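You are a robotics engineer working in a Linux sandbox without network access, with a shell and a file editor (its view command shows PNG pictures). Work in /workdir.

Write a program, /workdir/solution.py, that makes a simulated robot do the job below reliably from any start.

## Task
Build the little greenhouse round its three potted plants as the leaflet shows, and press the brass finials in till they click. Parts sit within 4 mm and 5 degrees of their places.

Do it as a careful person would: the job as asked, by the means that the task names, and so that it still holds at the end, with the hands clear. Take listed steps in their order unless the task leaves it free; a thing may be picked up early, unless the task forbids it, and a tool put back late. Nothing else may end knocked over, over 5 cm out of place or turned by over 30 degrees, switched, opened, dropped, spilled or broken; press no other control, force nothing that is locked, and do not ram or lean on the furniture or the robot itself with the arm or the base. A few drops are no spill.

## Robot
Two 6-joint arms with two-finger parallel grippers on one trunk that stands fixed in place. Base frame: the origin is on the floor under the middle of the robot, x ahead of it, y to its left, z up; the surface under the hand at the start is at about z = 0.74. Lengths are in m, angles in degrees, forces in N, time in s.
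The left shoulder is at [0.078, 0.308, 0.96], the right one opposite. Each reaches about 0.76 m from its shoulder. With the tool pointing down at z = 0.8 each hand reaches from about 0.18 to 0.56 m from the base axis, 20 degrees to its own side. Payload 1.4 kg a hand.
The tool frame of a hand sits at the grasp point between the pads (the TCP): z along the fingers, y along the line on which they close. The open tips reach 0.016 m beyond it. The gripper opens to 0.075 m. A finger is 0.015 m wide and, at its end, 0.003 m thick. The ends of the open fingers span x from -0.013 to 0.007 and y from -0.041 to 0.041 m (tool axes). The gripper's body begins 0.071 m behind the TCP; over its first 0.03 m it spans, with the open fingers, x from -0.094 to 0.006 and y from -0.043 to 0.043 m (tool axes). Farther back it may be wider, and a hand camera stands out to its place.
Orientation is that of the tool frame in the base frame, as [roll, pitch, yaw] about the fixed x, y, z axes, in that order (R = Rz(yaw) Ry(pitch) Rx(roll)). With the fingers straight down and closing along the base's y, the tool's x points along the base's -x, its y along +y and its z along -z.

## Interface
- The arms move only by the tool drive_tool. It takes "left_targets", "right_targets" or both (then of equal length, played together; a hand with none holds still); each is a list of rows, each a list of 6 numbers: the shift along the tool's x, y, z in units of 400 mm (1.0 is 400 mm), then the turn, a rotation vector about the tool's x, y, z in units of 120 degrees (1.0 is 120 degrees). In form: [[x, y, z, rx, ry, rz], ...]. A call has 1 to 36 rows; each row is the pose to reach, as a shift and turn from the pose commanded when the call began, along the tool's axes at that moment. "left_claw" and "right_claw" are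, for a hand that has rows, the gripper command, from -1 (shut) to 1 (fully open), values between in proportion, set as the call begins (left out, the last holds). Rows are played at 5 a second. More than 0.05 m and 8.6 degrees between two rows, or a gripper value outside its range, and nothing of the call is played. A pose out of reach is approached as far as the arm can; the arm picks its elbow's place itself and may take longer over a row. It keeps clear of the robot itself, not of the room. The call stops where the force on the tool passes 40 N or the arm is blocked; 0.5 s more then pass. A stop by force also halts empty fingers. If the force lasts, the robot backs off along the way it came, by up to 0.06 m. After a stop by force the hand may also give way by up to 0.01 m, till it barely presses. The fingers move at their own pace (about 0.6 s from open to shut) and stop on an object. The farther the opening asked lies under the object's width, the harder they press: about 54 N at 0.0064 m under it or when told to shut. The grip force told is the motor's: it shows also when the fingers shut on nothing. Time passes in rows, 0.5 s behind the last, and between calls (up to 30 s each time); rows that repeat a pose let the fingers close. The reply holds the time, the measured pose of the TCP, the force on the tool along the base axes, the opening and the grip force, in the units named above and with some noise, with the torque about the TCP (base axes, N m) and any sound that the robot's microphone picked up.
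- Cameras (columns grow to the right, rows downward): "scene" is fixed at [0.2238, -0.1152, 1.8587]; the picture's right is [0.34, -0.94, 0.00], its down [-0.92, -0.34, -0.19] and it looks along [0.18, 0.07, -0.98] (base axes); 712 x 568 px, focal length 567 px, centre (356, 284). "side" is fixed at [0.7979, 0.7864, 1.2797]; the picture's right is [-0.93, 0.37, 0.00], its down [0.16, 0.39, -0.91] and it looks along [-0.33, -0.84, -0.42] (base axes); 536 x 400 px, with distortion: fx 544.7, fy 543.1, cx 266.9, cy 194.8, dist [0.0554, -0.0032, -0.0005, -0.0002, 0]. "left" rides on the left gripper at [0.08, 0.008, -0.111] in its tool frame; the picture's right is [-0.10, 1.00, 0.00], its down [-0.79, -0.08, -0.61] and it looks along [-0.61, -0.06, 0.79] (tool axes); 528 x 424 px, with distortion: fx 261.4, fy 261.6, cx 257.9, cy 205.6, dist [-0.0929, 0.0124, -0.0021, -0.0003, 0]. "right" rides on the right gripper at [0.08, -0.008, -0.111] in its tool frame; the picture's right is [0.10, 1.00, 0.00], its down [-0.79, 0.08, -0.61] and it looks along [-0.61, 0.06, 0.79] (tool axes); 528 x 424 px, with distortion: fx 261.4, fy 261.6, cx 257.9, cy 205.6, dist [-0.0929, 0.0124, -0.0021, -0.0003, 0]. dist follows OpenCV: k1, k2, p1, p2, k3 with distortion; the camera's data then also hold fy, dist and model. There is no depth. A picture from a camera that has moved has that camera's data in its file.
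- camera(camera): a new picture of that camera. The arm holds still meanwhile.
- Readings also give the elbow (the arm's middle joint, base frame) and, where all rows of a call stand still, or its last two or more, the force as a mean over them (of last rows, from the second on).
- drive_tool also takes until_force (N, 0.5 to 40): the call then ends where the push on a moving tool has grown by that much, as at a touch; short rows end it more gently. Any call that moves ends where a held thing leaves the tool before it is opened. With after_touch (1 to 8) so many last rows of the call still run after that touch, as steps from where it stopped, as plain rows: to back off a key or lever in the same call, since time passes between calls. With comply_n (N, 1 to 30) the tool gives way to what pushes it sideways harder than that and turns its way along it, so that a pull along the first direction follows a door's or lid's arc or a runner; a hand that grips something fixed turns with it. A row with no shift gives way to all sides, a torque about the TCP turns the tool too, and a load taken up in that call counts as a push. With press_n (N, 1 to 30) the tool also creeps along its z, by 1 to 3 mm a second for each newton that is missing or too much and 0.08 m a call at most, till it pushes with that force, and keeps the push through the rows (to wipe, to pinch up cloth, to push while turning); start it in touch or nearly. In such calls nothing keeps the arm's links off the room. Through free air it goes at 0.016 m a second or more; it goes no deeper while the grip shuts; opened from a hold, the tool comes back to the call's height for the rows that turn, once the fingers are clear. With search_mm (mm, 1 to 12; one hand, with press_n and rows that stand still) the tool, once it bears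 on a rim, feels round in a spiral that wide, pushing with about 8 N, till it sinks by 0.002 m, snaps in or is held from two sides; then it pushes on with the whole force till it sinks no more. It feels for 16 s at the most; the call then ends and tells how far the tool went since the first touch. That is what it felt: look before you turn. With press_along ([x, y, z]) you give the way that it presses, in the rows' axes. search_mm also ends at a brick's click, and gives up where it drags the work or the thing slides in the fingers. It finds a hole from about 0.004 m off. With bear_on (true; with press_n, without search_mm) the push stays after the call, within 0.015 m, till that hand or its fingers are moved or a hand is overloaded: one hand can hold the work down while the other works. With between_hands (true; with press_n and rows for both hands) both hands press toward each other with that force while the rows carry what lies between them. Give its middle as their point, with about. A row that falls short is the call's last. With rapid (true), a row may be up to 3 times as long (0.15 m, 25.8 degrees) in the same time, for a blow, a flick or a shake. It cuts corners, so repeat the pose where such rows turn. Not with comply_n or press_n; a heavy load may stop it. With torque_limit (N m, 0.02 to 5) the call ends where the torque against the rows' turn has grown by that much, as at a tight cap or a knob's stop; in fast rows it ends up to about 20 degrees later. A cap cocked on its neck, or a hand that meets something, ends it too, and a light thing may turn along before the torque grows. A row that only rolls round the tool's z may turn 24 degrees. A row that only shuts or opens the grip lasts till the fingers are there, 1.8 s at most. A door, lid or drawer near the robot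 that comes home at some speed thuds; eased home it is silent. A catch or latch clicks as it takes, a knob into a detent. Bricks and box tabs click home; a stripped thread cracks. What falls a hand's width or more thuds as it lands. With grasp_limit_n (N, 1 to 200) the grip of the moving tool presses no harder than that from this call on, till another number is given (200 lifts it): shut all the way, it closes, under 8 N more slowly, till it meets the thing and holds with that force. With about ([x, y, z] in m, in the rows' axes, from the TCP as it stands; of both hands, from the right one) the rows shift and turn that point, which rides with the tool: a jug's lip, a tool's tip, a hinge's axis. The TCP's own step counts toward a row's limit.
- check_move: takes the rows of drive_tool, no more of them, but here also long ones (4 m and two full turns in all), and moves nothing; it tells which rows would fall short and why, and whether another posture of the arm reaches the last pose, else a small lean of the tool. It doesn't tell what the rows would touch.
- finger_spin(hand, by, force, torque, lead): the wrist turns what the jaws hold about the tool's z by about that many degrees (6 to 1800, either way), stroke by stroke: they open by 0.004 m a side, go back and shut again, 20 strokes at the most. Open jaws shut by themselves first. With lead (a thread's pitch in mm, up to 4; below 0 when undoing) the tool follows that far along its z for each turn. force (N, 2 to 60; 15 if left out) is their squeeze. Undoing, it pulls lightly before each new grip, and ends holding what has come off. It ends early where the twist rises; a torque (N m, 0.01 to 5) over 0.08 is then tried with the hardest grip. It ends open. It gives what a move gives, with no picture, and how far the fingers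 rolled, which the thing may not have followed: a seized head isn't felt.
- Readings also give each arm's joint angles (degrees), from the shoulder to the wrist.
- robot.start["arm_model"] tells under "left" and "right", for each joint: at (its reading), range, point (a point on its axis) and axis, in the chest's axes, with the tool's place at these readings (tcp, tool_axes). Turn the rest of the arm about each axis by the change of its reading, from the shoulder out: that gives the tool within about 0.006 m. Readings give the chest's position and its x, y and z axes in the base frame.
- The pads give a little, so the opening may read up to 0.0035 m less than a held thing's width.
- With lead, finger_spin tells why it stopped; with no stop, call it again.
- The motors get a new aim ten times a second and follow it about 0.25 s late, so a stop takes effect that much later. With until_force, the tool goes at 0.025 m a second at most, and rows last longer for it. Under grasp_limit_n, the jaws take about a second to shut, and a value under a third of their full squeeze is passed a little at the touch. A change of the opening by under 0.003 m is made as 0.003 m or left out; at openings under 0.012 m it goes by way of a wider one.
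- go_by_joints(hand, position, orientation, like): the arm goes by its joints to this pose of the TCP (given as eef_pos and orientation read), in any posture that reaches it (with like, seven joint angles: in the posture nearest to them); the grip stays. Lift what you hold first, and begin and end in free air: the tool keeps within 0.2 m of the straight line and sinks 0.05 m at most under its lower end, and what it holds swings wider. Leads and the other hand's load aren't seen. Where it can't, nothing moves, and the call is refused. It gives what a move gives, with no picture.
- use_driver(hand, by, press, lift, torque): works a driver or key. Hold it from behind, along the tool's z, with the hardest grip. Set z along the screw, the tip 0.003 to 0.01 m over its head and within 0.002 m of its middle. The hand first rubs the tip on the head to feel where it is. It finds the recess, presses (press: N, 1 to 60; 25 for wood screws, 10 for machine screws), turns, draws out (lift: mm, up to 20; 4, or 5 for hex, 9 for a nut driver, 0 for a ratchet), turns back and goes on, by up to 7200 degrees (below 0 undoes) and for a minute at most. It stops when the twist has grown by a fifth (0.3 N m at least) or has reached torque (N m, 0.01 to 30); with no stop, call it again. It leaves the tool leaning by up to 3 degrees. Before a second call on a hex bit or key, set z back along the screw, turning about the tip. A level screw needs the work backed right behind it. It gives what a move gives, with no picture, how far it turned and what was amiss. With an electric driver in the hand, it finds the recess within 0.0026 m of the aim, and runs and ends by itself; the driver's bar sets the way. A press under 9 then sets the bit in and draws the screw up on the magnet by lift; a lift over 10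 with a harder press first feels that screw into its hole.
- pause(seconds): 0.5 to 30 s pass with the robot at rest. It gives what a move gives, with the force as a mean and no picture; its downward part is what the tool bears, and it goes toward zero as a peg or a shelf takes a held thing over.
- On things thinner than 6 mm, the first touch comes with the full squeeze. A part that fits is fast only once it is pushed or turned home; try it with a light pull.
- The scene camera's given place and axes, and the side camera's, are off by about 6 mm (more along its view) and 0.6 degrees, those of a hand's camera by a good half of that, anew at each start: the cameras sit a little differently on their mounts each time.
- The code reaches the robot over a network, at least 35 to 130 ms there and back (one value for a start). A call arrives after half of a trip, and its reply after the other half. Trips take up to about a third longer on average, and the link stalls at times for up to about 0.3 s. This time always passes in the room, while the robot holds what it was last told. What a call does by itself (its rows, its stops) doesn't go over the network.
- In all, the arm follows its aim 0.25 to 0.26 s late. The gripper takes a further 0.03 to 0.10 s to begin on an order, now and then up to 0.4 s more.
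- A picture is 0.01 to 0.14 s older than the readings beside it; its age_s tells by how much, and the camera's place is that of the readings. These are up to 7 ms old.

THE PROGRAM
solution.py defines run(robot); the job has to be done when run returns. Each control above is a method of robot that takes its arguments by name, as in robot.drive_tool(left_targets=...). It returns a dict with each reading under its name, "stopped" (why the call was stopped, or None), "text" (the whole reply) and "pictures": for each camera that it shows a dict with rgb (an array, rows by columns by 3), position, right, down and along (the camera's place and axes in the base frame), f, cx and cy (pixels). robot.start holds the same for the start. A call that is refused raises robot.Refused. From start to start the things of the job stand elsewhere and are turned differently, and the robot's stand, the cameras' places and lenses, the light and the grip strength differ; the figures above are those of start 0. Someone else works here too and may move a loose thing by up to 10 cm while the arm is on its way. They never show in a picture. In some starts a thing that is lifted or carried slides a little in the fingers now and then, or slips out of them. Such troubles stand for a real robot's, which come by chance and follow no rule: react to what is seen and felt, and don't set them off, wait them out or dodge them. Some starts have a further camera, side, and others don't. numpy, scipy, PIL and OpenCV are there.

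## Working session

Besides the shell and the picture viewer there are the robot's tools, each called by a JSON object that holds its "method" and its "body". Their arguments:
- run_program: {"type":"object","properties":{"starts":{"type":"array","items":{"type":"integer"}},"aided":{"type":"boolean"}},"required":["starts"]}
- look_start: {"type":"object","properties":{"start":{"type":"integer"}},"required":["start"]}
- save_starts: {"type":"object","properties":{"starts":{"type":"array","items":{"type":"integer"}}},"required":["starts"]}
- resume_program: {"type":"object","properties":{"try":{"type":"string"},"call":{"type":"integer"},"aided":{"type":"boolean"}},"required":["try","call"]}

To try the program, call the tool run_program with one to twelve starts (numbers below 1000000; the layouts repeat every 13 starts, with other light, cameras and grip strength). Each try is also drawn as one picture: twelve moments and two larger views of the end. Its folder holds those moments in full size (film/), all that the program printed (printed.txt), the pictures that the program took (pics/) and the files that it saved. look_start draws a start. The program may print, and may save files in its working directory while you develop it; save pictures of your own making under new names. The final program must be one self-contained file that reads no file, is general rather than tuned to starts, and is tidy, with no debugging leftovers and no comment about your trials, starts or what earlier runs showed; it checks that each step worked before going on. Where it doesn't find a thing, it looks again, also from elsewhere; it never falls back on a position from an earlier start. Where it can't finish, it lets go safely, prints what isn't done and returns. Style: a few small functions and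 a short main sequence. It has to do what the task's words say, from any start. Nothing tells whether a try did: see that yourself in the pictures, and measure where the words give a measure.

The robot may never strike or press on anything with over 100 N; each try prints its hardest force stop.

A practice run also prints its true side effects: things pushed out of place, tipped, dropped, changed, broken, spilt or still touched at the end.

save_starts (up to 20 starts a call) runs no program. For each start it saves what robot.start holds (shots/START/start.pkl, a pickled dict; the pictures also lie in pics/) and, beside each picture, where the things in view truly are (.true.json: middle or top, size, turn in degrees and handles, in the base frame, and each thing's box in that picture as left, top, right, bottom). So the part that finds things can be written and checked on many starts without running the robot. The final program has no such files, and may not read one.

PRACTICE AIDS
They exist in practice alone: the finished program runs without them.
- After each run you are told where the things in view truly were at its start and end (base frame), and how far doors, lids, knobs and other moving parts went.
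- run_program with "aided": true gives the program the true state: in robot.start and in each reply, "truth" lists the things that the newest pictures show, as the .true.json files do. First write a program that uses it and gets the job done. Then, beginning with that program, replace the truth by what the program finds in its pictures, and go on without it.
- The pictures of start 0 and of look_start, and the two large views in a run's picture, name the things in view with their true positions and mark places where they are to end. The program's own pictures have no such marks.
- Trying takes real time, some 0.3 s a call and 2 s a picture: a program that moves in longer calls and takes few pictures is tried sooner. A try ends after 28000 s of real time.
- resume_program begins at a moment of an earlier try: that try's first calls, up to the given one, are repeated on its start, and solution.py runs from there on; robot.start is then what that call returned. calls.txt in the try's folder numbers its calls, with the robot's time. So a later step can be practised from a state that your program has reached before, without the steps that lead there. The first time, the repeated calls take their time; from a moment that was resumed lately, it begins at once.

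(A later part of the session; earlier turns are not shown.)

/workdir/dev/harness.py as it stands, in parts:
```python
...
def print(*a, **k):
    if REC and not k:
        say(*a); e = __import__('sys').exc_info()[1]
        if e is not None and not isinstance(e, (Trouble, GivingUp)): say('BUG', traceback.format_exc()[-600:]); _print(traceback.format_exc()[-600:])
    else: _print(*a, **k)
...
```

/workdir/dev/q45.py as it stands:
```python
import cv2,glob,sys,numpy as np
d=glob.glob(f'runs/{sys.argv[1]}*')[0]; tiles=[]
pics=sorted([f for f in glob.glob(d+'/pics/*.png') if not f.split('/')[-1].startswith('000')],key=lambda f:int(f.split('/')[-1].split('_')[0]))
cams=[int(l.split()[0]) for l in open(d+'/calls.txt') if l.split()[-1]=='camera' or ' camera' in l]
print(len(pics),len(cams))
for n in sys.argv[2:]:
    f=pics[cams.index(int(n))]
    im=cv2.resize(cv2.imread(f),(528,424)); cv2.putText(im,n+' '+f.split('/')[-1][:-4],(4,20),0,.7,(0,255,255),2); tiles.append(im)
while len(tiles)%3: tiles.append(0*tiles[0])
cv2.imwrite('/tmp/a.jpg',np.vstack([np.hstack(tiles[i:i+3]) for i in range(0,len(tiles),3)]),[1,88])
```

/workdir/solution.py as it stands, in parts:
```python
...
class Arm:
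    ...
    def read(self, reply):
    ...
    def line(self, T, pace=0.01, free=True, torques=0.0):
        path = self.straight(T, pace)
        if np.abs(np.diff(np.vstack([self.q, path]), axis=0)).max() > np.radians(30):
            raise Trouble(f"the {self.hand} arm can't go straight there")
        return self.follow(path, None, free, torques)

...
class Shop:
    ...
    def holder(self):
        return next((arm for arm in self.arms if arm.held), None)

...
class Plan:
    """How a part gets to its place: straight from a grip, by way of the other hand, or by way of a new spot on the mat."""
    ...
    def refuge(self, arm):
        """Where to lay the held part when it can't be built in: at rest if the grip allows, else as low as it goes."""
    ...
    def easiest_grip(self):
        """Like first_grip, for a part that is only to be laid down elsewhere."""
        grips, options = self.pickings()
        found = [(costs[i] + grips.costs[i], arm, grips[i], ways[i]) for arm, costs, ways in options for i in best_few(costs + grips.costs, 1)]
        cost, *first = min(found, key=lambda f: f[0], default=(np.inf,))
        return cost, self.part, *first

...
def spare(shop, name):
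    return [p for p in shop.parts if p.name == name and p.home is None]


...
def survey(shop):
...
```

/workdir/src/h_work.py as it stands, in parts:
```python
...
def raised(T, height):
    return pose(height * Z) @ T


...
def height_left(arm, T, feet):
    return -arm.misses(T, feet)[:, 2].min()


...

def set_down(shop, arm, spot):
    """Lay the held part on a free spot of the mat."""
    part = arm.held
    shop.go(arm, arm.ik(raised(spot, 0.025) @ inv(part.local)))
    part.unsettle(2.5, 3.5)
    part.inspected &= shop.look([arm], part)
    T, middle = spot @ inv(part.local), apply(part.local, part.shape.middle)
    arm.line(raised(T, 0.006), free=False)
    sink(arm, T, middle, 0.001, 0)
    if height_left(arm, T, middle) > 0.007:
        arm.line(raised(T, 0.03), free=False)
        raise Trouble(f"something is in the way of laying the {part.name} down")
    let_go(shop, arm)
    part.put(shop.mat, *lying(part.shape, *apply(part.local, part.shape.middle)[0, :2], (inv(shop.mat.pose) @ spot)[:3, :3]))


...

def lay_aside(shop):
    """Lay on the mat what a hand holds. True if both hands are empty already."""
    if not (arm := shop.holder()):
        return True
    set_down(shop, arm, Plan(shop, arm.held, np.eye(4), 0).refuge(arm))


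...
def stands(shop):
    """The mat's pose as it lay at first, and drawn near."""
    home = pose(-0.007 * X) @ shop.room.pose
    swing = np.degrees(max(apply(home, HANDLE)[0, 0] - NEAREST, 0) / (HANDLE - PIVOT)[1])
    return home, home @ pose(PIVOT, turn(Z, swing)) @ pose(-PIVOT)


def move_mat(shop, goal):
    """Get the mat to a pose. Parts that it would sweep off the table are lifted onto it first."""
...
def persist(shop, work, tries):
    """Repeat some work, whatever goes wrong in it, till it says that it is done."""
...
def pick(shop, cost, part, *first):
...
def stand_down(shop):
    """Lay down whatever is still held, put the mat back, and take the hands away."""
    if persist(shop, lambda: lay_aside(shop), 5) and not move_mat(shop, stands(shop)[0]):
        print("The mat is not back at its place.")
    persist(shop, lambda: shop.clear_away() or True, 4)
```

```bash
cd /workdir && cat src/g_find.py
```

```text
# ---------------------------------------------------------------- finding the kit and its loose parts

def camera_pose(picture):
    return pose(picture["position"], np.array([picture["right"], picture["down"], picture["along"]]).T)


def level_grid(low, high, height, grain):
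    x, y = np.meshgrid(*(np.arange(a, b + grain / 2, grain) for a, b in zip(low, high)), indexing="ij")
    return np.stack([x, y, np.full(x.shape, height)], -1)


def from_above(bodies, reach, grain):
    """The height and material of some bodies, seen from straight above on a square grid."""
    half = np.ceil(reach / grain) * grain
    grid = level_grid((-half, -half), (half, half), 0.0, grain)
    depth, material, _ = cast(bodies, 20 * Z, unit(grid.reshape(-1, 3) - 20 * Z))
    return 20 - depth.reshape(grid.shape[:2]), material.reshape(grid.shape[:2])


def scene_view(shop):
    return View(shop.picture("scene"), shop.overhead)


def find_kit(shop, picture):
    """Place the mat, and the scene camera with it. False if the picture does not bear it out."""
    shop.overhead = Body("scene camera")
    shop.overhead.put(None, camera_pose(picture), doubt((6, 6, 10), 0.6))
    view, grid = View(picture, shop.overhead), level_grid((-0.1, -0.9), (1.2, 0.9), MAT_TOP, 0.004)
    tone = sample(view.tones, view.project(grid))
    green = np.clip((-0.12 - tone[..., 1]) / 0.1, 0, 1).astype(np.float32)
    found = []
    for yaw in range(-12, 13, 3):
        shop.mat.put(None, pose(R=turn(Z, yaw)))
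        material = from_above([shop.mat, shop.base], 0.48, 0.004)[1]
        mat = (material == MATERIAL["mat"]).astype(np.float32)
        score = cv2.filter2D(green, -1, 2 * mat - cv2.dilate(mat, np.ones((35, 35))), borderType=cv2.BORDER_CONSTANT)
        found.append((score.max(), yaw, grid.reshape(-1, 3)[score.argmax()]))
    _, yaw, middle = max(found, key=lambda f: f[0])
    shop.mat.put(None, pose(middle, turn(Z, yaw)), doubt((15, 15, 0.3), (0.02, 0.02, 3)))
    shop.room.put(None, shop.mat.pose)
    shop.parts = [Part(name, shop.mat, pose(place), doubt(0.8, 0.8)) for name, place in RACKED]
    for reaches in ((6.0, 4.0), (3.0, 2.0)):
        lines = outlines([view], [shop.mat, shop.base] + shop.parts, shop.everything())
        fine_fit([shop.mat, shop.overhead], lines, reaches)
        shop.room.put(None, shop.mat.pose)
    return support([o for o in lines if o.body is shop.base]) > 0.4


def lying(shape, x, y, R):
    """The pose of a part that lies in this attitude with its middle over a point, and the doubt about it."""
    corners = (shape.corners - shape.middle) @ R.T + (x, y, 0)
    under = corners[corners[:, 2] < corners[:, 2].min() + 0.002]
    on, beside = margin(np.array([x, y])) > 0.003, margin(under).max() < 0
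    if np.ptp(corners, axis=0).max() < 0.04:  # too small to lie across the edge
        on, beside = margin(np.array([x, y])) > -0.003, True
    height, unsure = (0, 0.5) if on else (-TABLE_DEPTH, 0.7) if beside else (-TABLE_DEPTH / 2, 4)
    axes = np.kron(np.eye(2), R.T)
    spread = doubt((3, 3, unsure), (2 * unsure, 2 * unsure, np.degrees(0.005 / norm(shape.high - shape.low))))
    return pose((x, y, height - corners[:, 2].min()), R) @ pose(-shape.middle), axes @ spread @ axes.T


def evidence(shop, view, grid, materials):
    """For some materials, how much more the picture looks like them than like the bare mat or table, from 0 to 1."""
    origin, points = view.eye.pose[:3, 3], apply(shop.mat.pose, grid)
    uv = view.project(points)
    coarse = points[::2, ::2]
    behind = cast(shop.everything(), origin, unit(coarse.reshape(-1, 3) - origin))[1].reshape(coarse.shape[:2])
    behind = np.kron(behind, np.ones((2, 2), int))[:len(grid), :grid.shape[1]]
    behind[~view.inside(uv) | (apply(inv(view.eye.pose), points)[..., 2] < 0)] = MATERIAL["clutter"]
    tone = sample(view.tones, uv)
    mat, table = behind == MATERIAL["mat"], np.isin(behind, (MATERIAL["table"], MATERIAL["unknown"]))
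    usual = [np.median(tone[ground], 0) if ground.sum() > 200 else TONES[MATERIAL[name]]
             for ground, name in ((mat, "mat"), (behind == MATERIAL["table"], "table"))]
    near = [cv2.dilate(ground.astype(np.uint8), np.ones((5, 5))) > 0 for ground in (mat, table)]
    free, found = cv2.erode((mat | table).astype(np.uint8), np.ones((2, 2))), {}
    for m in materials:
        glinting = m == MATERIAL["brass"]
        weights = (0.25 if glinting else 1, 1, 1)
        bare = np.min([np.where(n, norm((tone - colour) * weights), 9) for n, colour in zip(near, usual)], 0)
        off = norm((tone - usual[0] + TONES[MATERIAL["mat"]] - TONES[m]) * weights)
        share = 0.8 * bare ** 2 / (bare ** 2 + off ** 2 + 0.0025) * np.exp(-8 * off ** 2) if glinting else bare / (bare + off + 0.03)
        found[m] = (free * share).astype(np.float32)
    return found


def candidates(shop, view, name, R, count, area=mm((-300, -460), (260, 560)), grain=0.002):
    """The places in an area where a part in this attitude looks most likely from above, as (score, x, y, attitude)."""
    kind = KINDS[name]
    reach = norm(kind.shape.high - kind.shape.middle) + 0.008
    height, material = from_above([Body(name, kind.shape, None, lying(kind.shape, 0, 0, R)[0])], reach, grain / 2)
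    there = np.isfinite(height).astype(np.uint8)
    ring = np.subtract(*(cv2.dilate(there, np.ones((1 + round(width / grain),) * 2)) for width in (0.024, 0.008)))
    sizes = {m: np.sqrt(np.sum(material == m)) for m in np.unique(material[there > 0])}
    stencils = {m: 4 * ((material == m) / size ** 2 - ring / ring.sum()) * size / sum(sizes.values()) for m, size in sizes.items()}
    grid = level_grid(*area, np.median(height[there > 0]) - 0.008 * (name in POTS), grain)
    grid[..., 2] -= TABLE_DEPTH * (margin(grid) < 0)
    likely = evidence(shop, view, grid, sizes)
    yaws = np.arange(0, 360 / len(kind.turns) if R[2, 2] > 0.99 else 360, np.degrees(2 * grain / reach))
    scores = np.zeros((len(yaws),) + grid.shape[:2], np.float32)
    for (i, yaw), m in itertools.product(enumerate(yaws), sizes):
        spin = cv2.getRotationMatrix2D((len(there) // 2,) * 2, yaw, 1)
        stencil = cv2.warpAffine(cv2.GaussianBlur(stencils[m], (3, 3), 0), spin, there.shape)[::2, ::2]
        scores[i] += cv2.filter2D(likely[m], -1, stencil, borderType=cv2.BORDER_CONSTANT)
    best, yaw, found = scores.max(0), yaws[scores.argmax(0)], []
    ground = apply(shop.mat.pose, grid.reshape(-1, 3) * (1, 1, 0) + 0.005 * Z)
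    gaps = [body.shape.distance(apply(inv(body.pose), ground)).reshape(best.shape) for body in (shop.mat, shop.room)]
    best[(np.min(gaps, 0) < 0.004) | (np.min(gaps, 0) > 0.0145)] = 0  # in a rack or behind the leaflet, or off the table
    for _ in range(count):
        i = np.unravel_index(best.argmax(), best.shape)
        found.append((best[i], *grid[i][:2], turn(Z, yaw[i]) @ R))
        best[norm(grid - grid[i]) < 0.015] = 0
    return found


def silhouette(view, shape, T, middle, scale, half):
    """A shape's picture, on a square grid of this scale and half width about a pixel."""
    stencil = np.zeros((2 * half + 1,) * 2, np.uint8)
    for corners in np.split((view.project(apply(T, shape.corners)) - middle) / scale + half, len(shape.material)):
        cv2.fillConvexPoly(stencil, cv2.convexHull(np.round(16 * corners).astype(np.int32)), 1, shift=4)
    return stencil.astype(np.float32)


def brass_in(view, uv, scene, distance):
    """How much yellower than its surroundings each pixel of a grid is, from 0 to 1, and whether it is clear of wood and nearer things."""
    _, green, blue = np.moveaxis(np.log(sample(view.rgb, uv) + 4), -1, 0)
    ground = cv2.morphologyEx(cv2.blur(green - blue, (5, 5)), cv2.MORPH_OPEN, cv2.getStructuringElement(cv2.MORPH_ELLIPSE, (37, 37)))
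    yellow, coarse = green - blue - np.maximum(ground, np.median(green - blue)), uv[1::3, 1::3]
    depth, material = (image.reshape(coarse.shape[:2]) for image in cast(scene, view.eye.pose[:3, 3], view.rays(coarse))[:2])
    wood = cv2.dilate(np.uint8(material == MATERIAL["wood"]), np.ones((2, 2)))
    clear = cv2.resize(np.float32((depth > distance - 0.012) & view.inside(coarse, 1) & (wood == 0)), green.shape)
    return np.clip(yellow / max(0.75 * np.percentile(yellow * clear, 100 - 25000 / yellow.size), 0.15), 0, 1) * clear, clear


def by_colour(shop, finial, view, reach):
    """Fit a lying finial by its colour, since its edges mislead on the brown table. Gives the fit's quality, the pose and its doubt."""
    shape, local, origin, grain, half = finial.shape, finial.local, view.eye.pose[:3, 3], 0.0005, 48
    scene, start = [body for body in shop.everything() if body is not finial], apply(inv(shop.mat.pose), origin)[0]
    end_on = finial.inspected and abs(unit(origin - finial.middle()) @ finial.pose[:3, 2]) > 0.7
    rounds = [[0]] * 3 if end_on else [range(0, 360, 10), [way + a for way in (0, 180) for a in range(-15, 16, 5)], range(-4, 5, 2)]
    for turns, reach in zip(rounds, (reach, 0.007, 0.002)):
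        at = apply(local, shape.middle)[0]
        middle, scale = view.project(apply(shop.mat.pose, at)[0]), grain * view.focal[0] / norm(at - start)
        steps = np.arange(-half - int(reach / grain), half + int(reach / grain) + 1)
        uv, fits = middle + scale * np.stack(np.meshgrid(steps, steps), -1), []
        brass, clear = brass_in(view, uv, scene, norm(at - start))
        for angle in turns:
            R = turn(Z, angle) @ local[:3, :3]
            stencil = silhouette(view, shape, shop.mat.pose @ pose(at, R) @ pose(-shape.middle), middle, scale, half)
            _, score, _, corner = cv2.minMaxLoc(cv2.matchTemplate(np.float32(brass - 0.5 * clear), stencil, cv2.TM_CCORR))
            fits.append((score * (1 + 0.025 * finial.inspected * R[:, 2] @ finial.local[:3, 2]), corner, R, stencil))
        _, (i, j), R, stencil = max(fits, key=lambda fit: fit[0])
        ray = view.rays(uv[j + half, i + half])[0] @ shop.mat.pose[:3, :3]
        for _ in range(2):  # a grazing view tells nothing of the distance
            x, y, _ = start + ray * ((apply(local, shape.middle)[0, 2] - start[2]) / ray[2] if ray[2] < -0.33 else norm(at - start))
            local, unsure = lying(shape, x, y, R)
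    brass, clear = (image[j:j + 2 * half + 1, i:i + 2 * half + 1] for image in (brass, clear))
    along = 30 * unit(np.subtract(*view.project(apply(shop.mat.pose @ local, mm((0, 0, 0), (0, 0, 30))))))
    streak = sum(cv2.warpAffine(stencil, np.c_[np.eye(2), s * along], stencil.shape) for s in BOTH)  # a wooden edge goes on, a finial ends
    ring = cv2.dilate(stencil, np.ones((17, 17))) - stencil
    return (brass * (stencil - 0.4 * streak)).sum() / (np.maximum(clear, 0.5) * stencil + brass * ring).sum(), local, unsure


def bear_out(shop, view, part):
    """Fit a guessed part to a view. Gives the share of it that shows."""
    scene = shop.everything() + [part]
    if part.tiny:
        quality, local, unsure = by_colour(shop, part, view, 0.006)
        part.put(shop.mat, local, unsure)
        return quality
    if view.eye is not shop.overhead and part.parent is shop.mat and outlines([view], [part], scene, 2):
        shop.make_out(part, [view], scene)
    if lines := outlines([view], [part], scene, 2):
        fine_fit([part], lines, (2.5, 2.0))
        part.put(part.parent, part.local, part.doubt)
    return support(lines)


def sightings(shop, view, name):
    """Parts of this name that a view may show, lying about or standing in a berth, each with its merit."""
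    kind, close, found = KINDS[name], view.eye is not shop.overhead, []
    guesses = [(score, Part(name, shop.mat, *lying(kind.shape, x, y, attitude))) for R in kind.rests[:1 + close]
               for score, x, y, attitude in candidates(shop, view, name, R, 5)]
    guesses += [(None, Part(name, parent, place, doubt(1.5, 1.5))) for what, parent, place in shop.berths if what == name and close]
    taken = 2 * [p.middle() for p in shop.parts] + [apply(shop.mat.pose, spot)[0] for spot in shop.mirages]
    others = [body for body in shop.standing() if body is not shop.room]
    for score, part in guesses:
        borne = bear_out(shop, view, part) if view.inside(view.project(part.middle()), -60) else 0
        part.plain = 0 if close else borne
        if borne <= 0 or sum(norm(part.middle() - place) < 0.012 for place in taken) >= 2:
            continue
        free = clearance(carried(pose(0.005 * Z) @ part.pose, kind.balls)[None], others)[0] > -0.005
        if score is None:
            found.append((2.5 * (borne - 0.45) * (not part.tiny), part))
        elif free and borne > (BRASSY if part.tiny else 0.5) * close:
            found.append((score * (0.4 + borne) + 0.5 * max(borne - 0.7, 0), part))
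    return found


def search(shop, view, least):
    """Add to the known parts the missing ones that a view shows, the plainest first. Gives them with their merits."""
    names, found = missing(shop), []
    while names:
        rivals = set(names) & set(POTS) if names[0] in POTS else names[:1]
        merit, part = max([s for name in sorted(rivals) for s in sightings(shop, view, name)], key=lambda s: s[0], default=(0, None))
        if merit > least:
            shop.parts.append(part)
            found.append((merit, part))
            names.remove(part.name)
        else:
            names = [name for name in names if name not in rivals]
    return found


def fit_mount(shop, arm):
    """Find how a hand's camera sits from where it sees the fingers. False if they do not show well."""
    shots = []
    for opening in (OPEN, 0.02):
        arm.grip(opening)
        shots.append((shop.view(arm), hand_bodies(arm.opening)))
    for _, (palm, *_) in shots:
        palm.put(None, arm.body.pose)
    lines = lambda: [o for view, hand in shots for o in outlines([view], hand[1:], hand)]
    arm.eye.put(arm.body, arm.eye.local, doubt((3, 3, 4), 0.25))
    for reaches in ((4.0, 3.0), (3.0, 2.0)):
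        rough_fit(arm.eye, lines(), doubt((4, 4, 5), 0.1))
        fine_fit([arm.eye], lines(), reaches)
    fine_fit([arm.eye], lines(), (2.0, 1.5))
    return support(lines()) > 0.5


def get_bearings(shop, arm):
    """Learn an arm's errors by looking at the kit from a few sides."""
    mounted = False
    for i, middle in enumerate([mm(-20, 60 * SIDE[arm.hand], 20), mm(-90, 200, 20), mm(-40, 0, 20)]):
        shop.watch(arm, apply(shop.mat.pose, middle + mm((-90, -120, 0), (90, 120, 0), (-90, 120, 0), (90, -120, 0))), near=0.3 - 0.03 * i)
        mounted = mounted or fit_mount(shop, arm)
        shop.look([arm])
    shop.park(arm)


def spare(shop, name):
    return [p for p in shop.parts if p.name == name and p.home is None]


def missing(shop):
    return list((Counter(LOOSE + [name for name, _ in RACKED]) - Counter(p.name for p in shop.parts)).elements())


def hover(shop, spot, reach, **wishes):
    """Bring a hand camera over a spot of the mat. Gives its arm."""
    points = apply(shop.mat.pose, spot + np.c_[reach * SQUARE, np.zeros(4)])
    arms = shop.arms[::1 if points[:, 1].mean() > 0 else -1]
    return next((arm for arm in arms if shop.watch(arm, points, **wishes)), None)


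def peer(shop, spot):
    """Search round a spot of the mat with a hand camera."""
    if missing(shop) and (arm := hover(shop, spot, 0.08, near=0.22, steep=0.9)):
        shop.look([arm])
        search(shop, shop.view(arm), 0.25)


def inspect(shop, finial):
    """See from straight above which way a finial points. The views on the way to a grip often show it end-on."""
    arm = hover(shop, apply(finial.local, finial.shape.middle)[0], 0.03, near=0.16, steep=1.5)
    if arm and not shop.look([arm], finial):
        shop.forget(finial)
    finial.inspected = True


def follow_leads(shop):
    while (new := [p for p in shop.parts if p.tiny and not p.inspected]) or shop.leads:
        inspect(shop, new[0]) if new else peer(shop, shop.leads.pop())


def off_place(part, goal):
    weights = (0.6, 0.6, 1) if part.kind.slots else 1  # a pane leans with the posts
    return norm((apply(part.local, part.shape.corners) - apply(goal, part.shape.corners)) * weights).max()


def review(shop, part):
    """Look closely at a part that was built in. If it is gone or has shifted, its step is open again."""
    for steep in (0.9, 0.6):
        arm = hover(shop, apply(inv(shop.mat.pose), part.middle())[0], 0.05, steep=steep)
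        part.unsettle(2, 2)
        if not arm or (shop.look([arm], part) and off_place(part, part.home) < 0.0045):
            return
    part.home = None
    if part.shown <= 0.4:
        shop.forget(part)


def confirm(shop, part):
    """Look from several sides whether a part is at its place, since one view may mislead. If it is not, give it up and say False."""
    borne = due = 0.0
    try:
        for _ in range(3):
            if arm := hover(shop, apply(inv(shop.mat.pose), part.middle())[0], 0.05):
                shop.look([arm], part)
                borne, due = borne + part.shown * part.due, due + part.due
                arm.shunned.append(arm.body.pose)
    finally:
        if borne <= 0.4 * due:
            shop.forget(part)
    return part in shop.parts


def take_stock(shop, needed=None):
    """See from overhead that the spare parts and the top of the house lie as they did, and look for the missing parts:
    where they were last known to be, from overhead, and at last all over the mat."""
    follow_leads(shop)
    shop.clear_away()
    view, scene = scene_view(shop), shop.everything()
    for body, reach in ((shop.mat, 6), (shop.mat, 20), (shop.base, 10)):
        refind(body, [b for b in [shop.mat, shop.base] + shop.parts if b.hangs_on(body)], [view], scene, sliding(reach))
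    for part in [p for p in shop.parts if p.name in LOOSE and p.home is None]:
        before = part.plain
        part.plain = by_colour(shop, part, view, 0.006)[0] if part.tiny else support(outlines([view], [part], scene, 2))
        if part.plain < 0.75 * before - 0.15:
            shop.forget(part)
    doubted = [p for p in shop.parts if p.name in ("ridge", "roof") and p.home is not None and support(outlines([view], [p], scene, 2)) < 0.45]
    for merit, part in search(shop, view, 0.1):
        if merit < 0.3:
            shop.forget(part)
            shop.berths.append((part.name, shop.mat, part.local))
    for part in doubted:
        review(shop, part)
    follow_leads(shop)
    for _ in range(2 if missing(shop) != shop.given_up or (needed and not spare(shop, needed)) else 0):
        shop.leads = [mm(x, y, 0) for y, x in itertools.product((-330, -180, -30, 120, 270, 420), (10, -180))]
        follow_leads(shop)
        shop.mirages = [] if missing(shop) else shop.mirages
    shop.given_up = missing(shop)


def survey(shop):
    for arm in shop.arms:
        arm.sync()
        arm.travel(np.array([arm.q, shop.resting(arm)]))
    if not any(find_kit(shop, shop.picture("scene")) for _ in range(3)):
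        raise Trouble("the kit is not in sight")
    search(shop, scene_view(shop), 0.3)
    for arm in shop.arms:
        get_bearings(shop, arm)
```

```bash
cd /workdir && python dev/q45.py 046_start111 951 952 957 961 962 965 968 971 974 2>&1 | tail -n 3; grep camera runs/046_start111/calls.txt | awk '$1+0>900 && $1+0<990' | awk '{printf "%s %s | ", $1,$2}'
```

```text
    f=pics[cams.index(int(n))]
           ~~~~~~~~~~^^^^^^^^
ValueError: 968 is not in list
903 1524.1 | 904 1524.1 | 907 1529.4 | 908 1529.4 | 911 1537.3 | 913 1539.6 | 915 1542.0 | 930 1575.8 | 935 1590.9 | 937 1593.3 | 939 1595.1 | 951 1618.7 | 952 1618.8 | 956 1623.4 | 957 1623.5 | 961 1628.5 | 962 1628.5 | 965 1635.6 | 966 1635.6 | 969 1641.4 | 972 1647.1 | 975 1653.5 | 978 1658.2 | 979 1659.0 | 984 1672.0 | 987 1682.0 | 988 1683.3 | 
```

```bash
cd /workdir && cat > dev/q46.py <<'E'
import cv2,sys,numpy as np,glob
d=glob.glob(f'runs/{sys.argv[1]}*')[0]; tiles=[]
for n in sys.argv[2:]:
    f=glob.glob(f'{d}/pics/{n}_*.png')[0]
    im=cv2.resize(cv2.imread(f),(528,424)); cv2.putText(im,f.split('/')[-1][:-4],(4,20),0,.7,(0,255,255),2); tiles.append(im)
while len(tiles)%3: tiles.append(0*tiles[0])
cv2.imwrite('/tmp/b.jpg',np.vstack([np.hstack(tiles[i:i+3]) for i in range(0,len(tiles),3)]),[1,88])
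E
python dev/q46.py 046_start111 1004 1005 1014 1015 1018 1019 1022 1025 1028 1031 1147 1372
```

```text
(no output)
```

View /tmp/b.jpg

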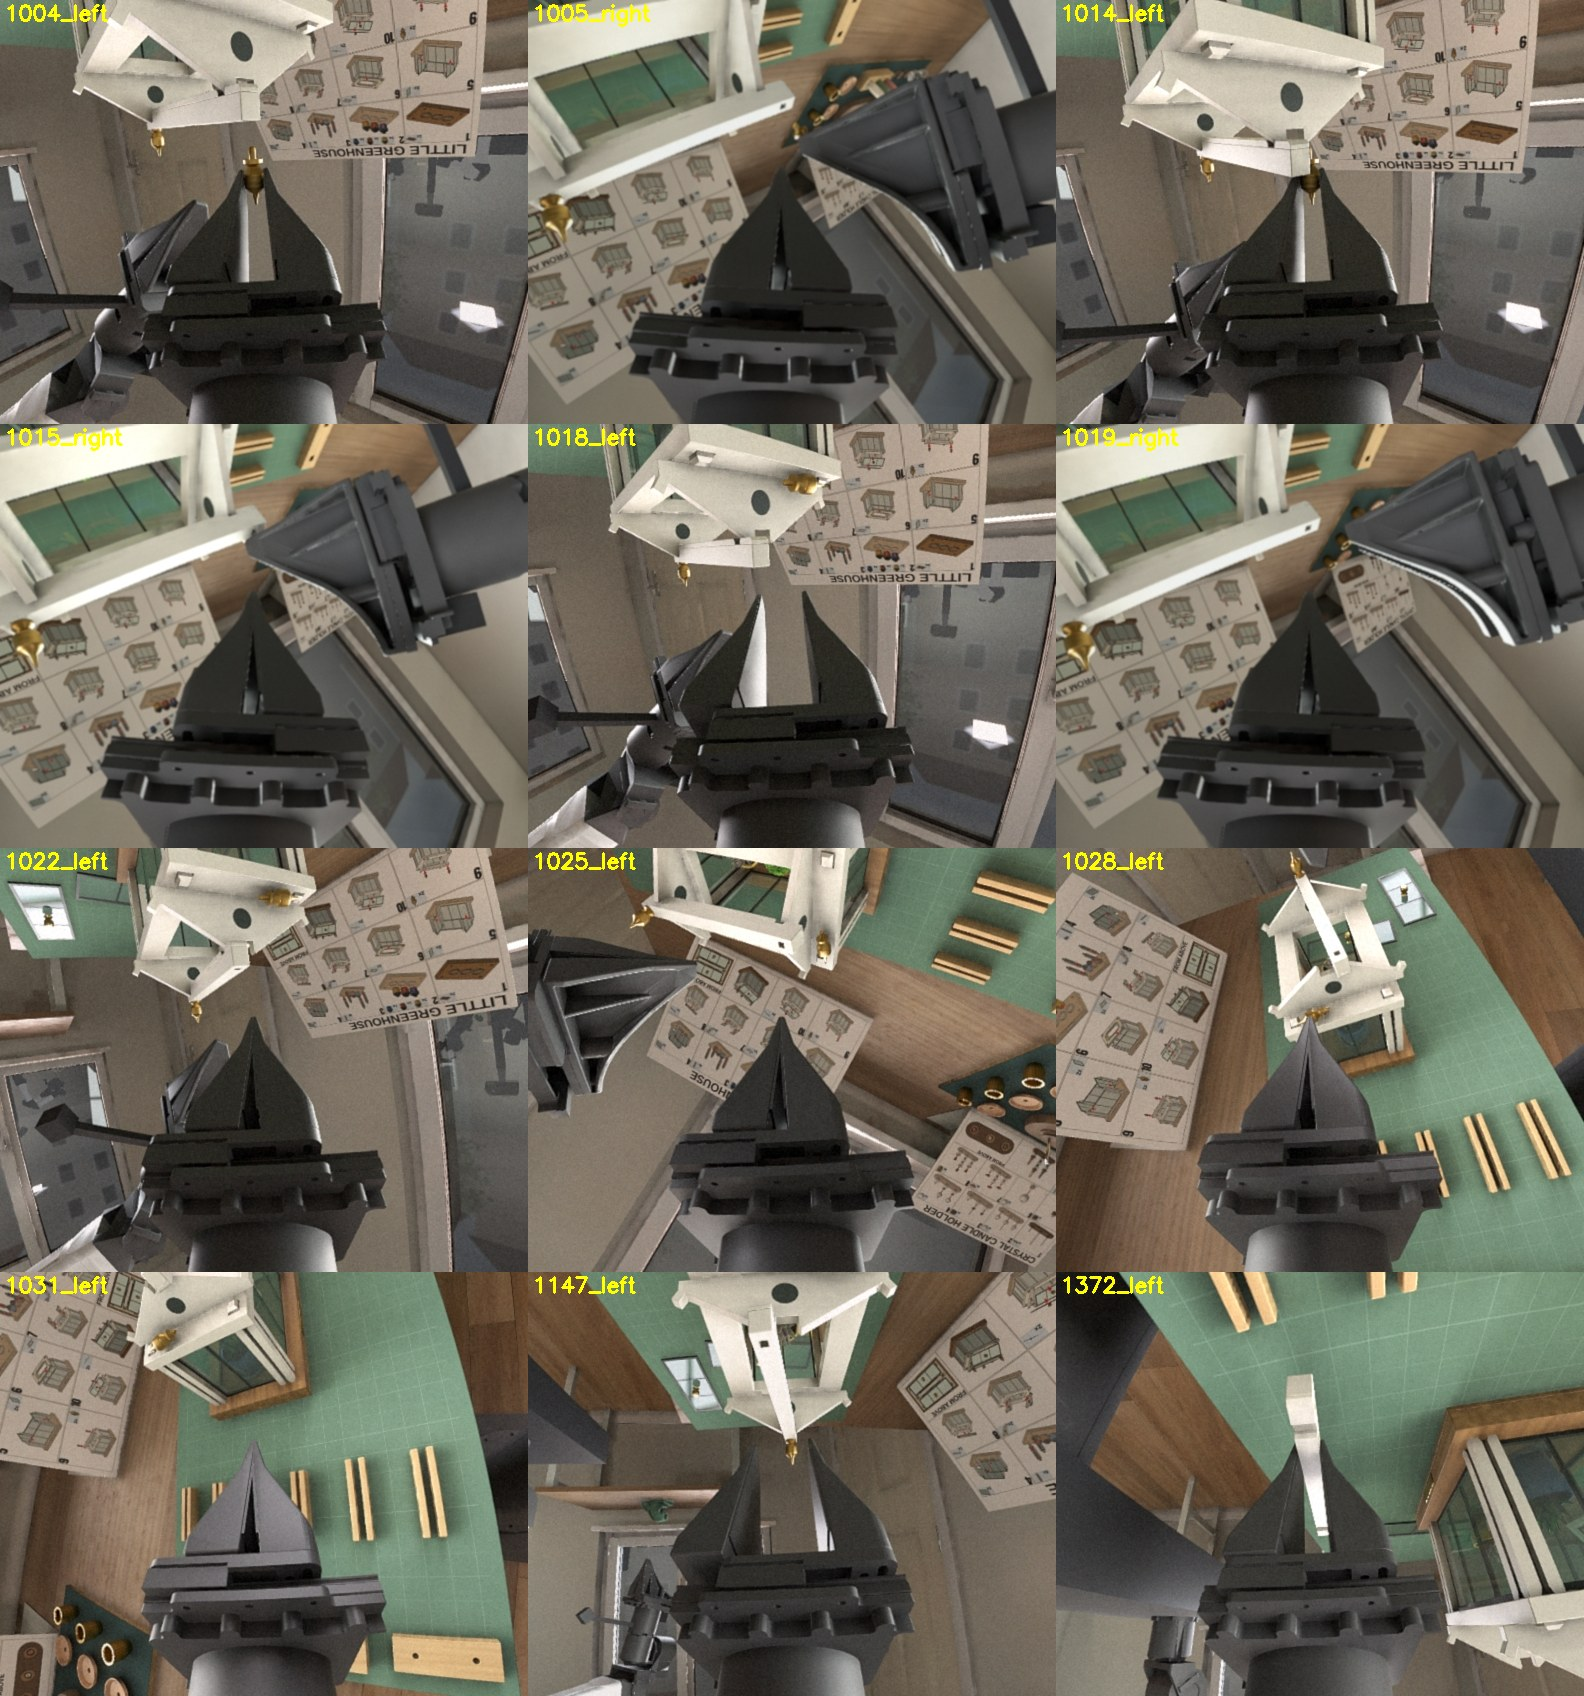

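```bash
cd /workdir && for d in runs/046_start*; do echo "$d $(stat -c %y $d/pics/$(ls -tr $d/pics | head -1) | cut -c12-19) $(stat -c %y $d/film.png | cut -c12-19)"; done; nproc; cat dev/build.py; echo ------; cat dev/harness.py | head -80; echo -----; grep -n "def refuge" -A22 src/f_plan.py; grep -n "def draw_off" -A22 src/e_shop.py
```

```text
runs/046_start104 00:00:00 00:00:00
runs/046_start105 00:00:00 00:00:00
runs/046_start106 00:00:00 00:00:00
runs/046_start107 00:00:00 00:00:00
runs/046_start108 00:00:00 00:00:00
runs/046_start109 00:00:00 00:00:00
runs/046_start110 00:00:00 00:00:00
runs/046_start111 00:00:00 00:00:00
runs/046_start112 00:00:00 00:00:00
runs/046_start113 00:00:00 00:00:00
runs/046_start114 00:00:00 00:00:00
runs/046_start115 00:00:00 00:00:00
2
"""build solution.py: python dev/build.py [extra files appended]"""
import glob,sys
s=''.join(open(f).read() for f in sorted(glob.glob('/workdir/src/[a-z]_*.py')))
for f in sys.argv[1:]: s+='\n\n'+open(f).read()
open('/workdir/solution.py','w').write(s)
------
# ---- development harness
import pickle, time, os, traceback, json
np.set_printoptions(precision=1, suppress=True, linewidth=200)
CFG = json.load(open('/workdir/dev/cfg.json'))
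class Rec:
    def __init__(s, robot): s.r, s.n, s.start, s.t, s.log, s.Refused = robot, 0, robot.start, 0, [], robot.Refused
    def __getattr__(s, name):
        def f(**k):
            r = getattr(s.r, name)(**k); s.n += 1; s.t = r.get('time', s.t)
            if s.t > CFG.get('cap', 9e9): CFG['cap'] = 9e9; raise GivingUp('cap')
            if name == 'camera': s.last = r
            else: s.log.append((s.n, name, k, {a: b for a, b in r.items() if a != 'pictures'}))
            if r.get('stopped') or r.get('heard'): say('  ' * ('blocked' in str(r.get('stopped')) and abs(SHOP.arms[0].opening - .0185) < .002) + 'REPLY', name, r.get('stopped'), r.get('heard'))
            return r
        return f
LOG = open('log.txt', 'w') if __name__ not in ('__main__', 'x') else None
def say(*a):
    import re
    s = re.sub(r'np\.(float64|int64)\(([^)]*)\)', r'\2', ' '.join([f'[{REC.n}]'] + [str(x) for x in a])).replace('array', '')
    if LOG: print(s, file=LOG, flush=True)
    if not s.split('] ', 1)[1].startswith(('  ', 'clinch', 'inspect', 'slide', 'move_', 'take', 'set_', 'hand_', 'DONE', '===', 'peer', 'REPLY drive_tool None snap')): _print(s[:150], flush=True)
_print = print
def print(*a, **k):
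    if REC and not k:
        say(*a); e = __import__('sys').exc_info()[1]
        if e is not None and not isinstance(e, (Trouble, GivingUp)): say('BUG', traceback.format_exc()[-600:]); _print(traceback.format_exc()[-600:])
    else: _print(*a, **k)
def snapshot(shop):
    par = lambda p: 'mat' if p.parent is shop.mat else 'base' if p.parent is shop.base else [a.body for a in shop.arms].index(p.parent)
    return pickle.dumps(dict(room=shop.room.local, n=REC.n if REC else 0, mat=shop.mat.local, base=(shop.base.local, shop.base.doubt), strains=[a.strain for a in shop.arms], over=shop.overhead.local, mirages=shop.mirages, random=shop.random,
        parts=[(p.name, par(p), {k: v for k, v in vars(p).items() if k not in ('parent', 'shape', 'kind')}) for p in shop.parts],
        arms=[(a.errors.mean, a.errors.cov, a.eye.local, a.lag, a.reading, a.aim, a.opening) for a in shop.arms]))
def restore(shop, blob):
    d = pickle.loads(blob); shop.mat.put(None, d['mat']); shop.room.put(None, d.get('room', d['mat'])); shop.overhead = Body('scene', None, None, d['over']); shop.mirages = d['mirages']; shop.random = d['random']; shop.parts = []
    for a, (m, c, e, lag, a.reading, a.aim, a.opening) in zip(shop.arms, d['arms']):
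        a.errors.mean[:] = m; a.errors.cov = c; a.eye.put(a.body, e); a.lag = lag; a.held = None; a.update()
    for n, par, v in d['parts']:
        if v['home'] is not None: par = 'base'
        p = Part(n, getattr(shop, par) if par in ('mat', 'base') else shop.arms[par].body, np.eye(4), None); vars(p).update(v); shop.parts.append(p)
        if par not in ('mat', 'base'): shop.arms[par].held = p
    if 'base' in d:
        shop.base.put(shop.mat, *d['base'])
        for a, a.strain in zip(shop.arms, d['strains']): a.update()
    return d['n']
def overlay(view, bodies, scene, s=2):
    im = cv2.resize(np.clip(view.raw[..., ::-1], 0, 255).astype(np.uint8), None, fx=s, fy=s, interpolation=cv2.INTER_CUBIC)
    for o in outlines([view], bodies, scene, 4):
        for u in o.pixels(): cv2.circle(im, tuple(((u + .5) * s * 16 - 8).astype(int)), 4 * s, (255, 0, 255), -1, cv2.LINE_AA, 4)
    return im
U = np.array([1000] * 3 + [57.3] * 3)
def based(T0, T1): return np.r_[T1[:3, 3] - T0[:3, 3], rotvec(T1 @ inv(T0))] * U
REC = None
def instrument():
    look0, view0 = Shop.look, Shop.view
    def view(self, arm):
        v = view0(self, arm); v.pic = REC.last['pictures'][arm.hand]; v.raw = v.pic['rgb']; self.views.append(v); return v
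    def look(self, arms, wanted=None):
        self.views = []; blob = snapshot(self); A = [a.body.pose for a in arms]; P = wanted.local if wanted else None; B = self.base.local
        ok = look0(self, arms, wanted); sc = self.everything()
        say('  look', *[f'{a.hand[0]}{"LOST" * v.lost} {based(T, a.body.pose)}' for a, T, v in zip(arms, A, self.views)], f'{wanted.name} {wanted.shown:.2f} {twist_of(inv(P) @ wanted.local) * U} sd {np.sqrt(np.diag(wanted.doubt)) * U}' if wanted else '', *(['BASE', twist_of(self.base.local)[[0, 1, 5]] * U[[0, 1, 5]]] if norm(based(B, self.base.local)) > 0.5 else []))
        if CFG.get('pics', 1):
            pickle.dump((blob, [a.hand for a in arms], self.parts.index(wanted) if wanted else None, [{**v.pic, 'rgb': cv2.imencode('.png', v.raw)[1]} for v in self.views]), open(f'look{REC.n:04d}.pkl', 'wb'))
            cv2.imwrite(f'look{REC.n:04d}.jpg', np.hstack([overlay(v, [self.mat, self.base] + self.parts, sc)[:600] for v in self.views]))
        return ok
    Shop.look, Shop.view = look, view
    def wrap(name, note):
        f0 = globals()[name]
        def f(*a, **k):
            if note and note(*a): say(name, note(*a))
            return f0(*a, **k)
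        globals()[name] = f
    tilt = lambda T: np.degrees(np.arccos(np.clip(-T[2, 2], -1, 1))).round()
    wrap('take', lambda shop, part, arm, grip, way: (part.name, arm.hand, 'at', part.local[:3, 3] * 1000, 'tilt', tilt(part.pose @ grip.poses[0]), 'w', grip.widths[0] * 1000, grip.poses[0, :3, 3] * 1000))
    wrap('set_in_place', lambda shop, arm, depth, goal, drop: (arm.hand, 'opening', round(arm.opening * 1000, 1), 'tilt', tilt(goal @ inv(arm.held.local)), 'drop', drop))
    wrap('hand_over', lambda shop, arm, plan, grip: arm.hand); wrap('set_down', lambda shop, arm, spot: (arm.hand, spot[:3, 3] * 1000))
    wrap('peer', lambda shop, spot: (missing(shop), spot[:2] * 1000) if missing(shop) else None)
    wrap('inspect', lambda shop, p: ('  ', apply(p.local, p.shape.middle)[0] * 1000)); wrap('review', lambda shop, p: p.name)
    wrap('clinch', lambda shop, finial: (finial.local[:3, 3] * 1000,))
    wrap('move_mat', lambda shop, goal: (based(shop.mat.pose, goal),)); wrap('slide', lambda shop, goal: ('mat at', based(shop.room.pose, shop.mat.pose)[[0, 1, 5]], 'handle left', (apply(goal, HANDLE) - apply(shop.mat.pose, HANDLE))[0] * 1000))
    mount0 = fit_mount
-----
172:    def refuge(self, arm):
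173-        """Where to lay the held part when it can't be built in: at rest if the grip allows, else as low as it goes."""
174-        leans = [turn(Y, lean) @ self.kind.rests[0] @ T[:3, :3] for lean in range(0, 91, 15) for T in self.kind.turns[::max(1, len(self.kind.turns) // 4)]]
175-        for spots in (self.free_spots(attitude, 300) for attitude in leans):
176-            costs = ease(arm, pose(0.003 * Z) @ spots @ inv(self.part.local), self.part.width + 0.011, self.bodies)
177-            if np.isfinite(costs).any():
178-                return spots[(costs - 25 * clearance(carried(spots, self.kind.balls), [self.shop.base], 0.08)).argmin()]
179-        raise Trouble(f"there is no room to lay the {self.name} down")
180-
181-    def spots(self):
182-        """Free spots on the mat from which the part can go straight to its place, and their costs."""
183-        spots = self.free_spots(self.kind.rests[0], 80)
184-        costs = np.full(len(spots), np.inf)
185-        for arm in self.shop.arms:
186-            grips, values = self.worth(arm, 0)
187-            grips, values = grips.turned(self.kind.turns), np.tile(values, len(self.kind.turns))
188-            if len(grips) and len(spots):
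189-                picks = self.picking(arm, grips.times(len(spots)), np.repeat(spots, len(grips), 0))[0]
190-                costs = np.minimum(costs, (picks.reshape(len(spots), -1) + values).min(1))
191-        best = best_few(costs, 16)
192-        return spots[best], costs[best]
193-
194-    def parking(self, arm, grips):
271:    def draw_off(self, arm):
272-        """Move a hand a little backward or upward, by the way with the most room."""
273-        T = arm.body.pose
274-        ways = np.array([unit(k * Z - (1 - k) * T[:3, 2] + 1e-6) for k in (0.5, 0.75, 0.25, 1, 0)])
275-        q = arm.ik(pose(ways[:, None] * STANDOFF * np.array([0.2, 0.45, 0.7, 1])[:, None]) @ T)
276-        gaps = self.gaps(arm, q, arm.opening, self.obstacles(arm))
277-        way = ways[(gaps.min(1) + 0.1 * gaps.mean(1) + 0.002 * np.minimum(arm.room(q).min(1) - 2, 0)).argmax()]
278-        arm.line(pose(STANDOFF * way) @ T, 0.007)
279-
280-    def go(self, arm, goal, opening=None, alone=False):
281-        """Bring an arm to these joint angles, with the other one out of the way if need be."""
282-        other, width = self.other(arm), max(arm.opening, opening or 0)
283-        movable = not (alone or other.held)
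284-        if movable and self.gaps(arm, goal[None], width, other.bodies)[0] < 0.025:
285-            self.park(other)
286-        if self.gaps(arm, arm.q[None], width, self.obstacles(arm))[0] < 0.008:
287-            self.draw_off(arm)
288-        corners = self.route(arm, goal, width)
289-        if corners is None and movable:
290-            self.park(other)
291-            corners = self.route(arm, goal, width)
292-        if corners is None:
293-            self.draw_off(arm)
```

```bash
cd /workdir && python - <<'E'
p='src/h_work.py'; s=open(p).read()
def rep(a,b):
    global s
    assert s.count(a)==1,a
    s=s.replace(a,b)
rep('''def set_down(shop, arm, spot):
    """Lay the held part on a free spot of the mat."""''','''def set_down(shop, arm, spot, insist=False):
    """Lay the held part on a free spot of the mat. Insisting, let it go where it touches, even if that is higher than expected."""''')
rep('''    if height_left(arm, T, middle) > 0.007:
        arm.line(raised(T, 0.03), free=False)''','''    if height_left(arm, T, middle) > 0.007 and not insist:
        arm.line(raised(T, 0.03), free=False)''')
rep('''def lay_aside(shop):''','''def lay_aside(shop, insist=False):''')
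rep('''    set_down(shop, arm, Plan(shop, arm.held, np.eye(4), 0).refuge(arm))''','''    set_down(shop, arm, Plan(shop, arm.held, np.eye(4), 0).refuge(arm), insist)''')
rep('''    if persist(shop, lambda: lay_aside(shop), 5) and not move_mat(shop, stands(shop)[0]):
        print("The mat is not back at its place.")''','''    if not (persist(shop, lambda: lay_aside(shop), 3) or persist(shop, lambda: lay_aside(shop, insist=True), 5)):
        print("A part is still in the hand.")
    elif not move_mat(shop, stands(shop)[0]):
        print("The mat is not back at its place.")''')
open(p,'w').write(s)
E
cat > dev/letgo.py <<'E'
# ---- development only: the held ridge meets the mat 18 mm sooner than the program expects
def run(robot):
    shop = Shop(robot)
    survey(shop)
    ridge = spare(shop, "ridge")[0]
    persist(shop, lambda: bool(shop.holder()) or pick(shop, *Plan(shop, spare(shop, "ridge")[0], np.eye(4), 0).easiest_grip()), 6)
    print("held", shop.holder() and shop.holder().hand)
    down = set_down
    def early(shop, arm, spot, insist=False):
        print("set_down insist", insist)
        down(shop, arm, raised(spot, -0.018), insist)
    globals()["set_down"] = early
    stand_down(shop)
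    print("held", shop.holder())
E
python dev/build.py dev/letgo.py && python -m py_compile solution.py
```

```text
(no output)
```

{"method": "run_program", "body": {"starts": [111], "aided": true}}

```text
start 111: the program ran to its end; ended at 143 s after 83 calls; force stops 0; side effects: none; picture: runs/047_start111/film.png
truly, at the start (base frame, m): small aloe pot middle [0.346, -0.104, 0.778], turned 27.0 degrees; small moss pot middle [0.37, 0.023, 0.778], turned -115.0 degrees; small houseleek pot middle [0.452, -0.066, 0.778], turned 154.0 degrees; corner post middle [0.66, 0.3, 0.816], turned -90.0 degrees; corner post middle [0.6, 0.3, 0.816], turned -90.0 degrees; corner post middle [0.54, 0.3, 0.816], turned -90.0 degrees; corner post middle [0.48, 0.3, 0.816], turned -90.0 degrees; wide pane middle [0.67, 0.16, 0.798], turned -90.0 degrees; narrow pane middle [0.566, 0.16, 0.798], turned -90.0 degrees; wide pane middle [0.618, 0.16, 0.798], turned -90.0 degrees; narrow pane middle [0.514, 0.16, 0.798], turned -90.0 degrees; eaves frame middle [0.652, -0.376, 0.755], turned 93.0 degrees; ridge bar middle [0.447, -0.425, 0.758], turned 0.0 degrees; gable middle [0.455, 0.16, 0.776], turned -90.0 degrees; roof pane middle [0.526, -0.219, 0.758], turned 173.0 degrees; gable middle [0.395, 0.16, 0.776], turned -90.0 degrees
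truly, at the end (base frame, m): small aloe pot middle [0.346, -0.104, 0.778], turned 27.0 degrees; small moss pot middle [0.37, 0.023, 0.778], turned -115.0 degrees; small houseleek pot middle [0.452, -0.066, 0.778], turned 155.0 degrees; corner post middle [0.66, 0.3, 0.816], turned -90.0 degrees; corner post middle [0.6, 0.3, 0.816], turned -90.0 degrees; corner post middle [0.54, 0.3, 0.816], turned -90.0 degrees; corner post middle [0.48, 0.3, 0.816], turned -90.0 degrees; wide pane middle [0.67, 0.16, 0.798], turned -90.0 degrees; narrow pane middle [0.566, 0.16, 0.798], turned -90.0 degrees; wide pane middle [0.618, 0.16, 0.798], turned -90.0 degrees; narrow pane middle [0.514, 0.16, 0.798], turned -90.0 degrees; eaves frame middle [0.652, -0.376, 0.755], turned 93.0 degrees; ridge bar middle [0.491, -0.374, 0.758], turned 62.0 degrees; gable middle [0.455, 0.16, 0.776], turned -90.0 degrees; roof pane middle [0.526, -0.219, 0.758], turned 173.0 degrees; gable middle [0.395, 0.16, 0.776], turned -90.0 degrees
held right
set_down insist False
A setback: something is in the way of laying the ridge down.
set_down insist False
A setback: something is in the way of laying the ridge down.
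set_down insist False
A setback: something is in the way of laying the ridge down.
set_down insist True
held None
```

```bash
cd /workdir && python dev/build.py && python -m py_compile solution.py && cp solution.py dev/final_048.py && diff dev/final_046.py solution.py; grep -nE "open\(|pickle|truth|imwrite|imread|json" solution.py
```

```text
2185,2186c2185,2186
< def set_down(shop, arm, spot):
<     """Lay the held part on a free spot of the mat."""
---
> def set_down(shop, arm, spot, insist=False):
>     """Lay the held part on a free spot of the mat. Insisting, let it go where it touches, even if that is higher than expected."""
2194c2194
<     if height_left(arm, T, middle) > 0.007:
---
>     if height_left(arm, T, middle) > 0.007 and not insist:
2292c2292
< def lay_aside(shop):
---
> def lay_aside(shop, insist=False):
2296c2296
<     set_down(shop, arm, Plan(shop, arm.held, np.eye(4), 0).refuge(arm))
---
>     set_down(shop, arm, Plan(shop, arm.held, np.eye(4), 0).refuge(arm), insist)
2516c2516,2518
<     if persist(shop, lambda: lay_aside(shop), 5) and not move_mat(shop, stands(shop)[0]):
---
>     if not (persist(shop, lambda: lay_aside(shop), 3) or persist(shop, lambda: lay_aside(shop, insist=True), 5)):
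>         print("A part is still in the hand.")
>     elif not move_mat(shop, stands(shop)[0]):
```

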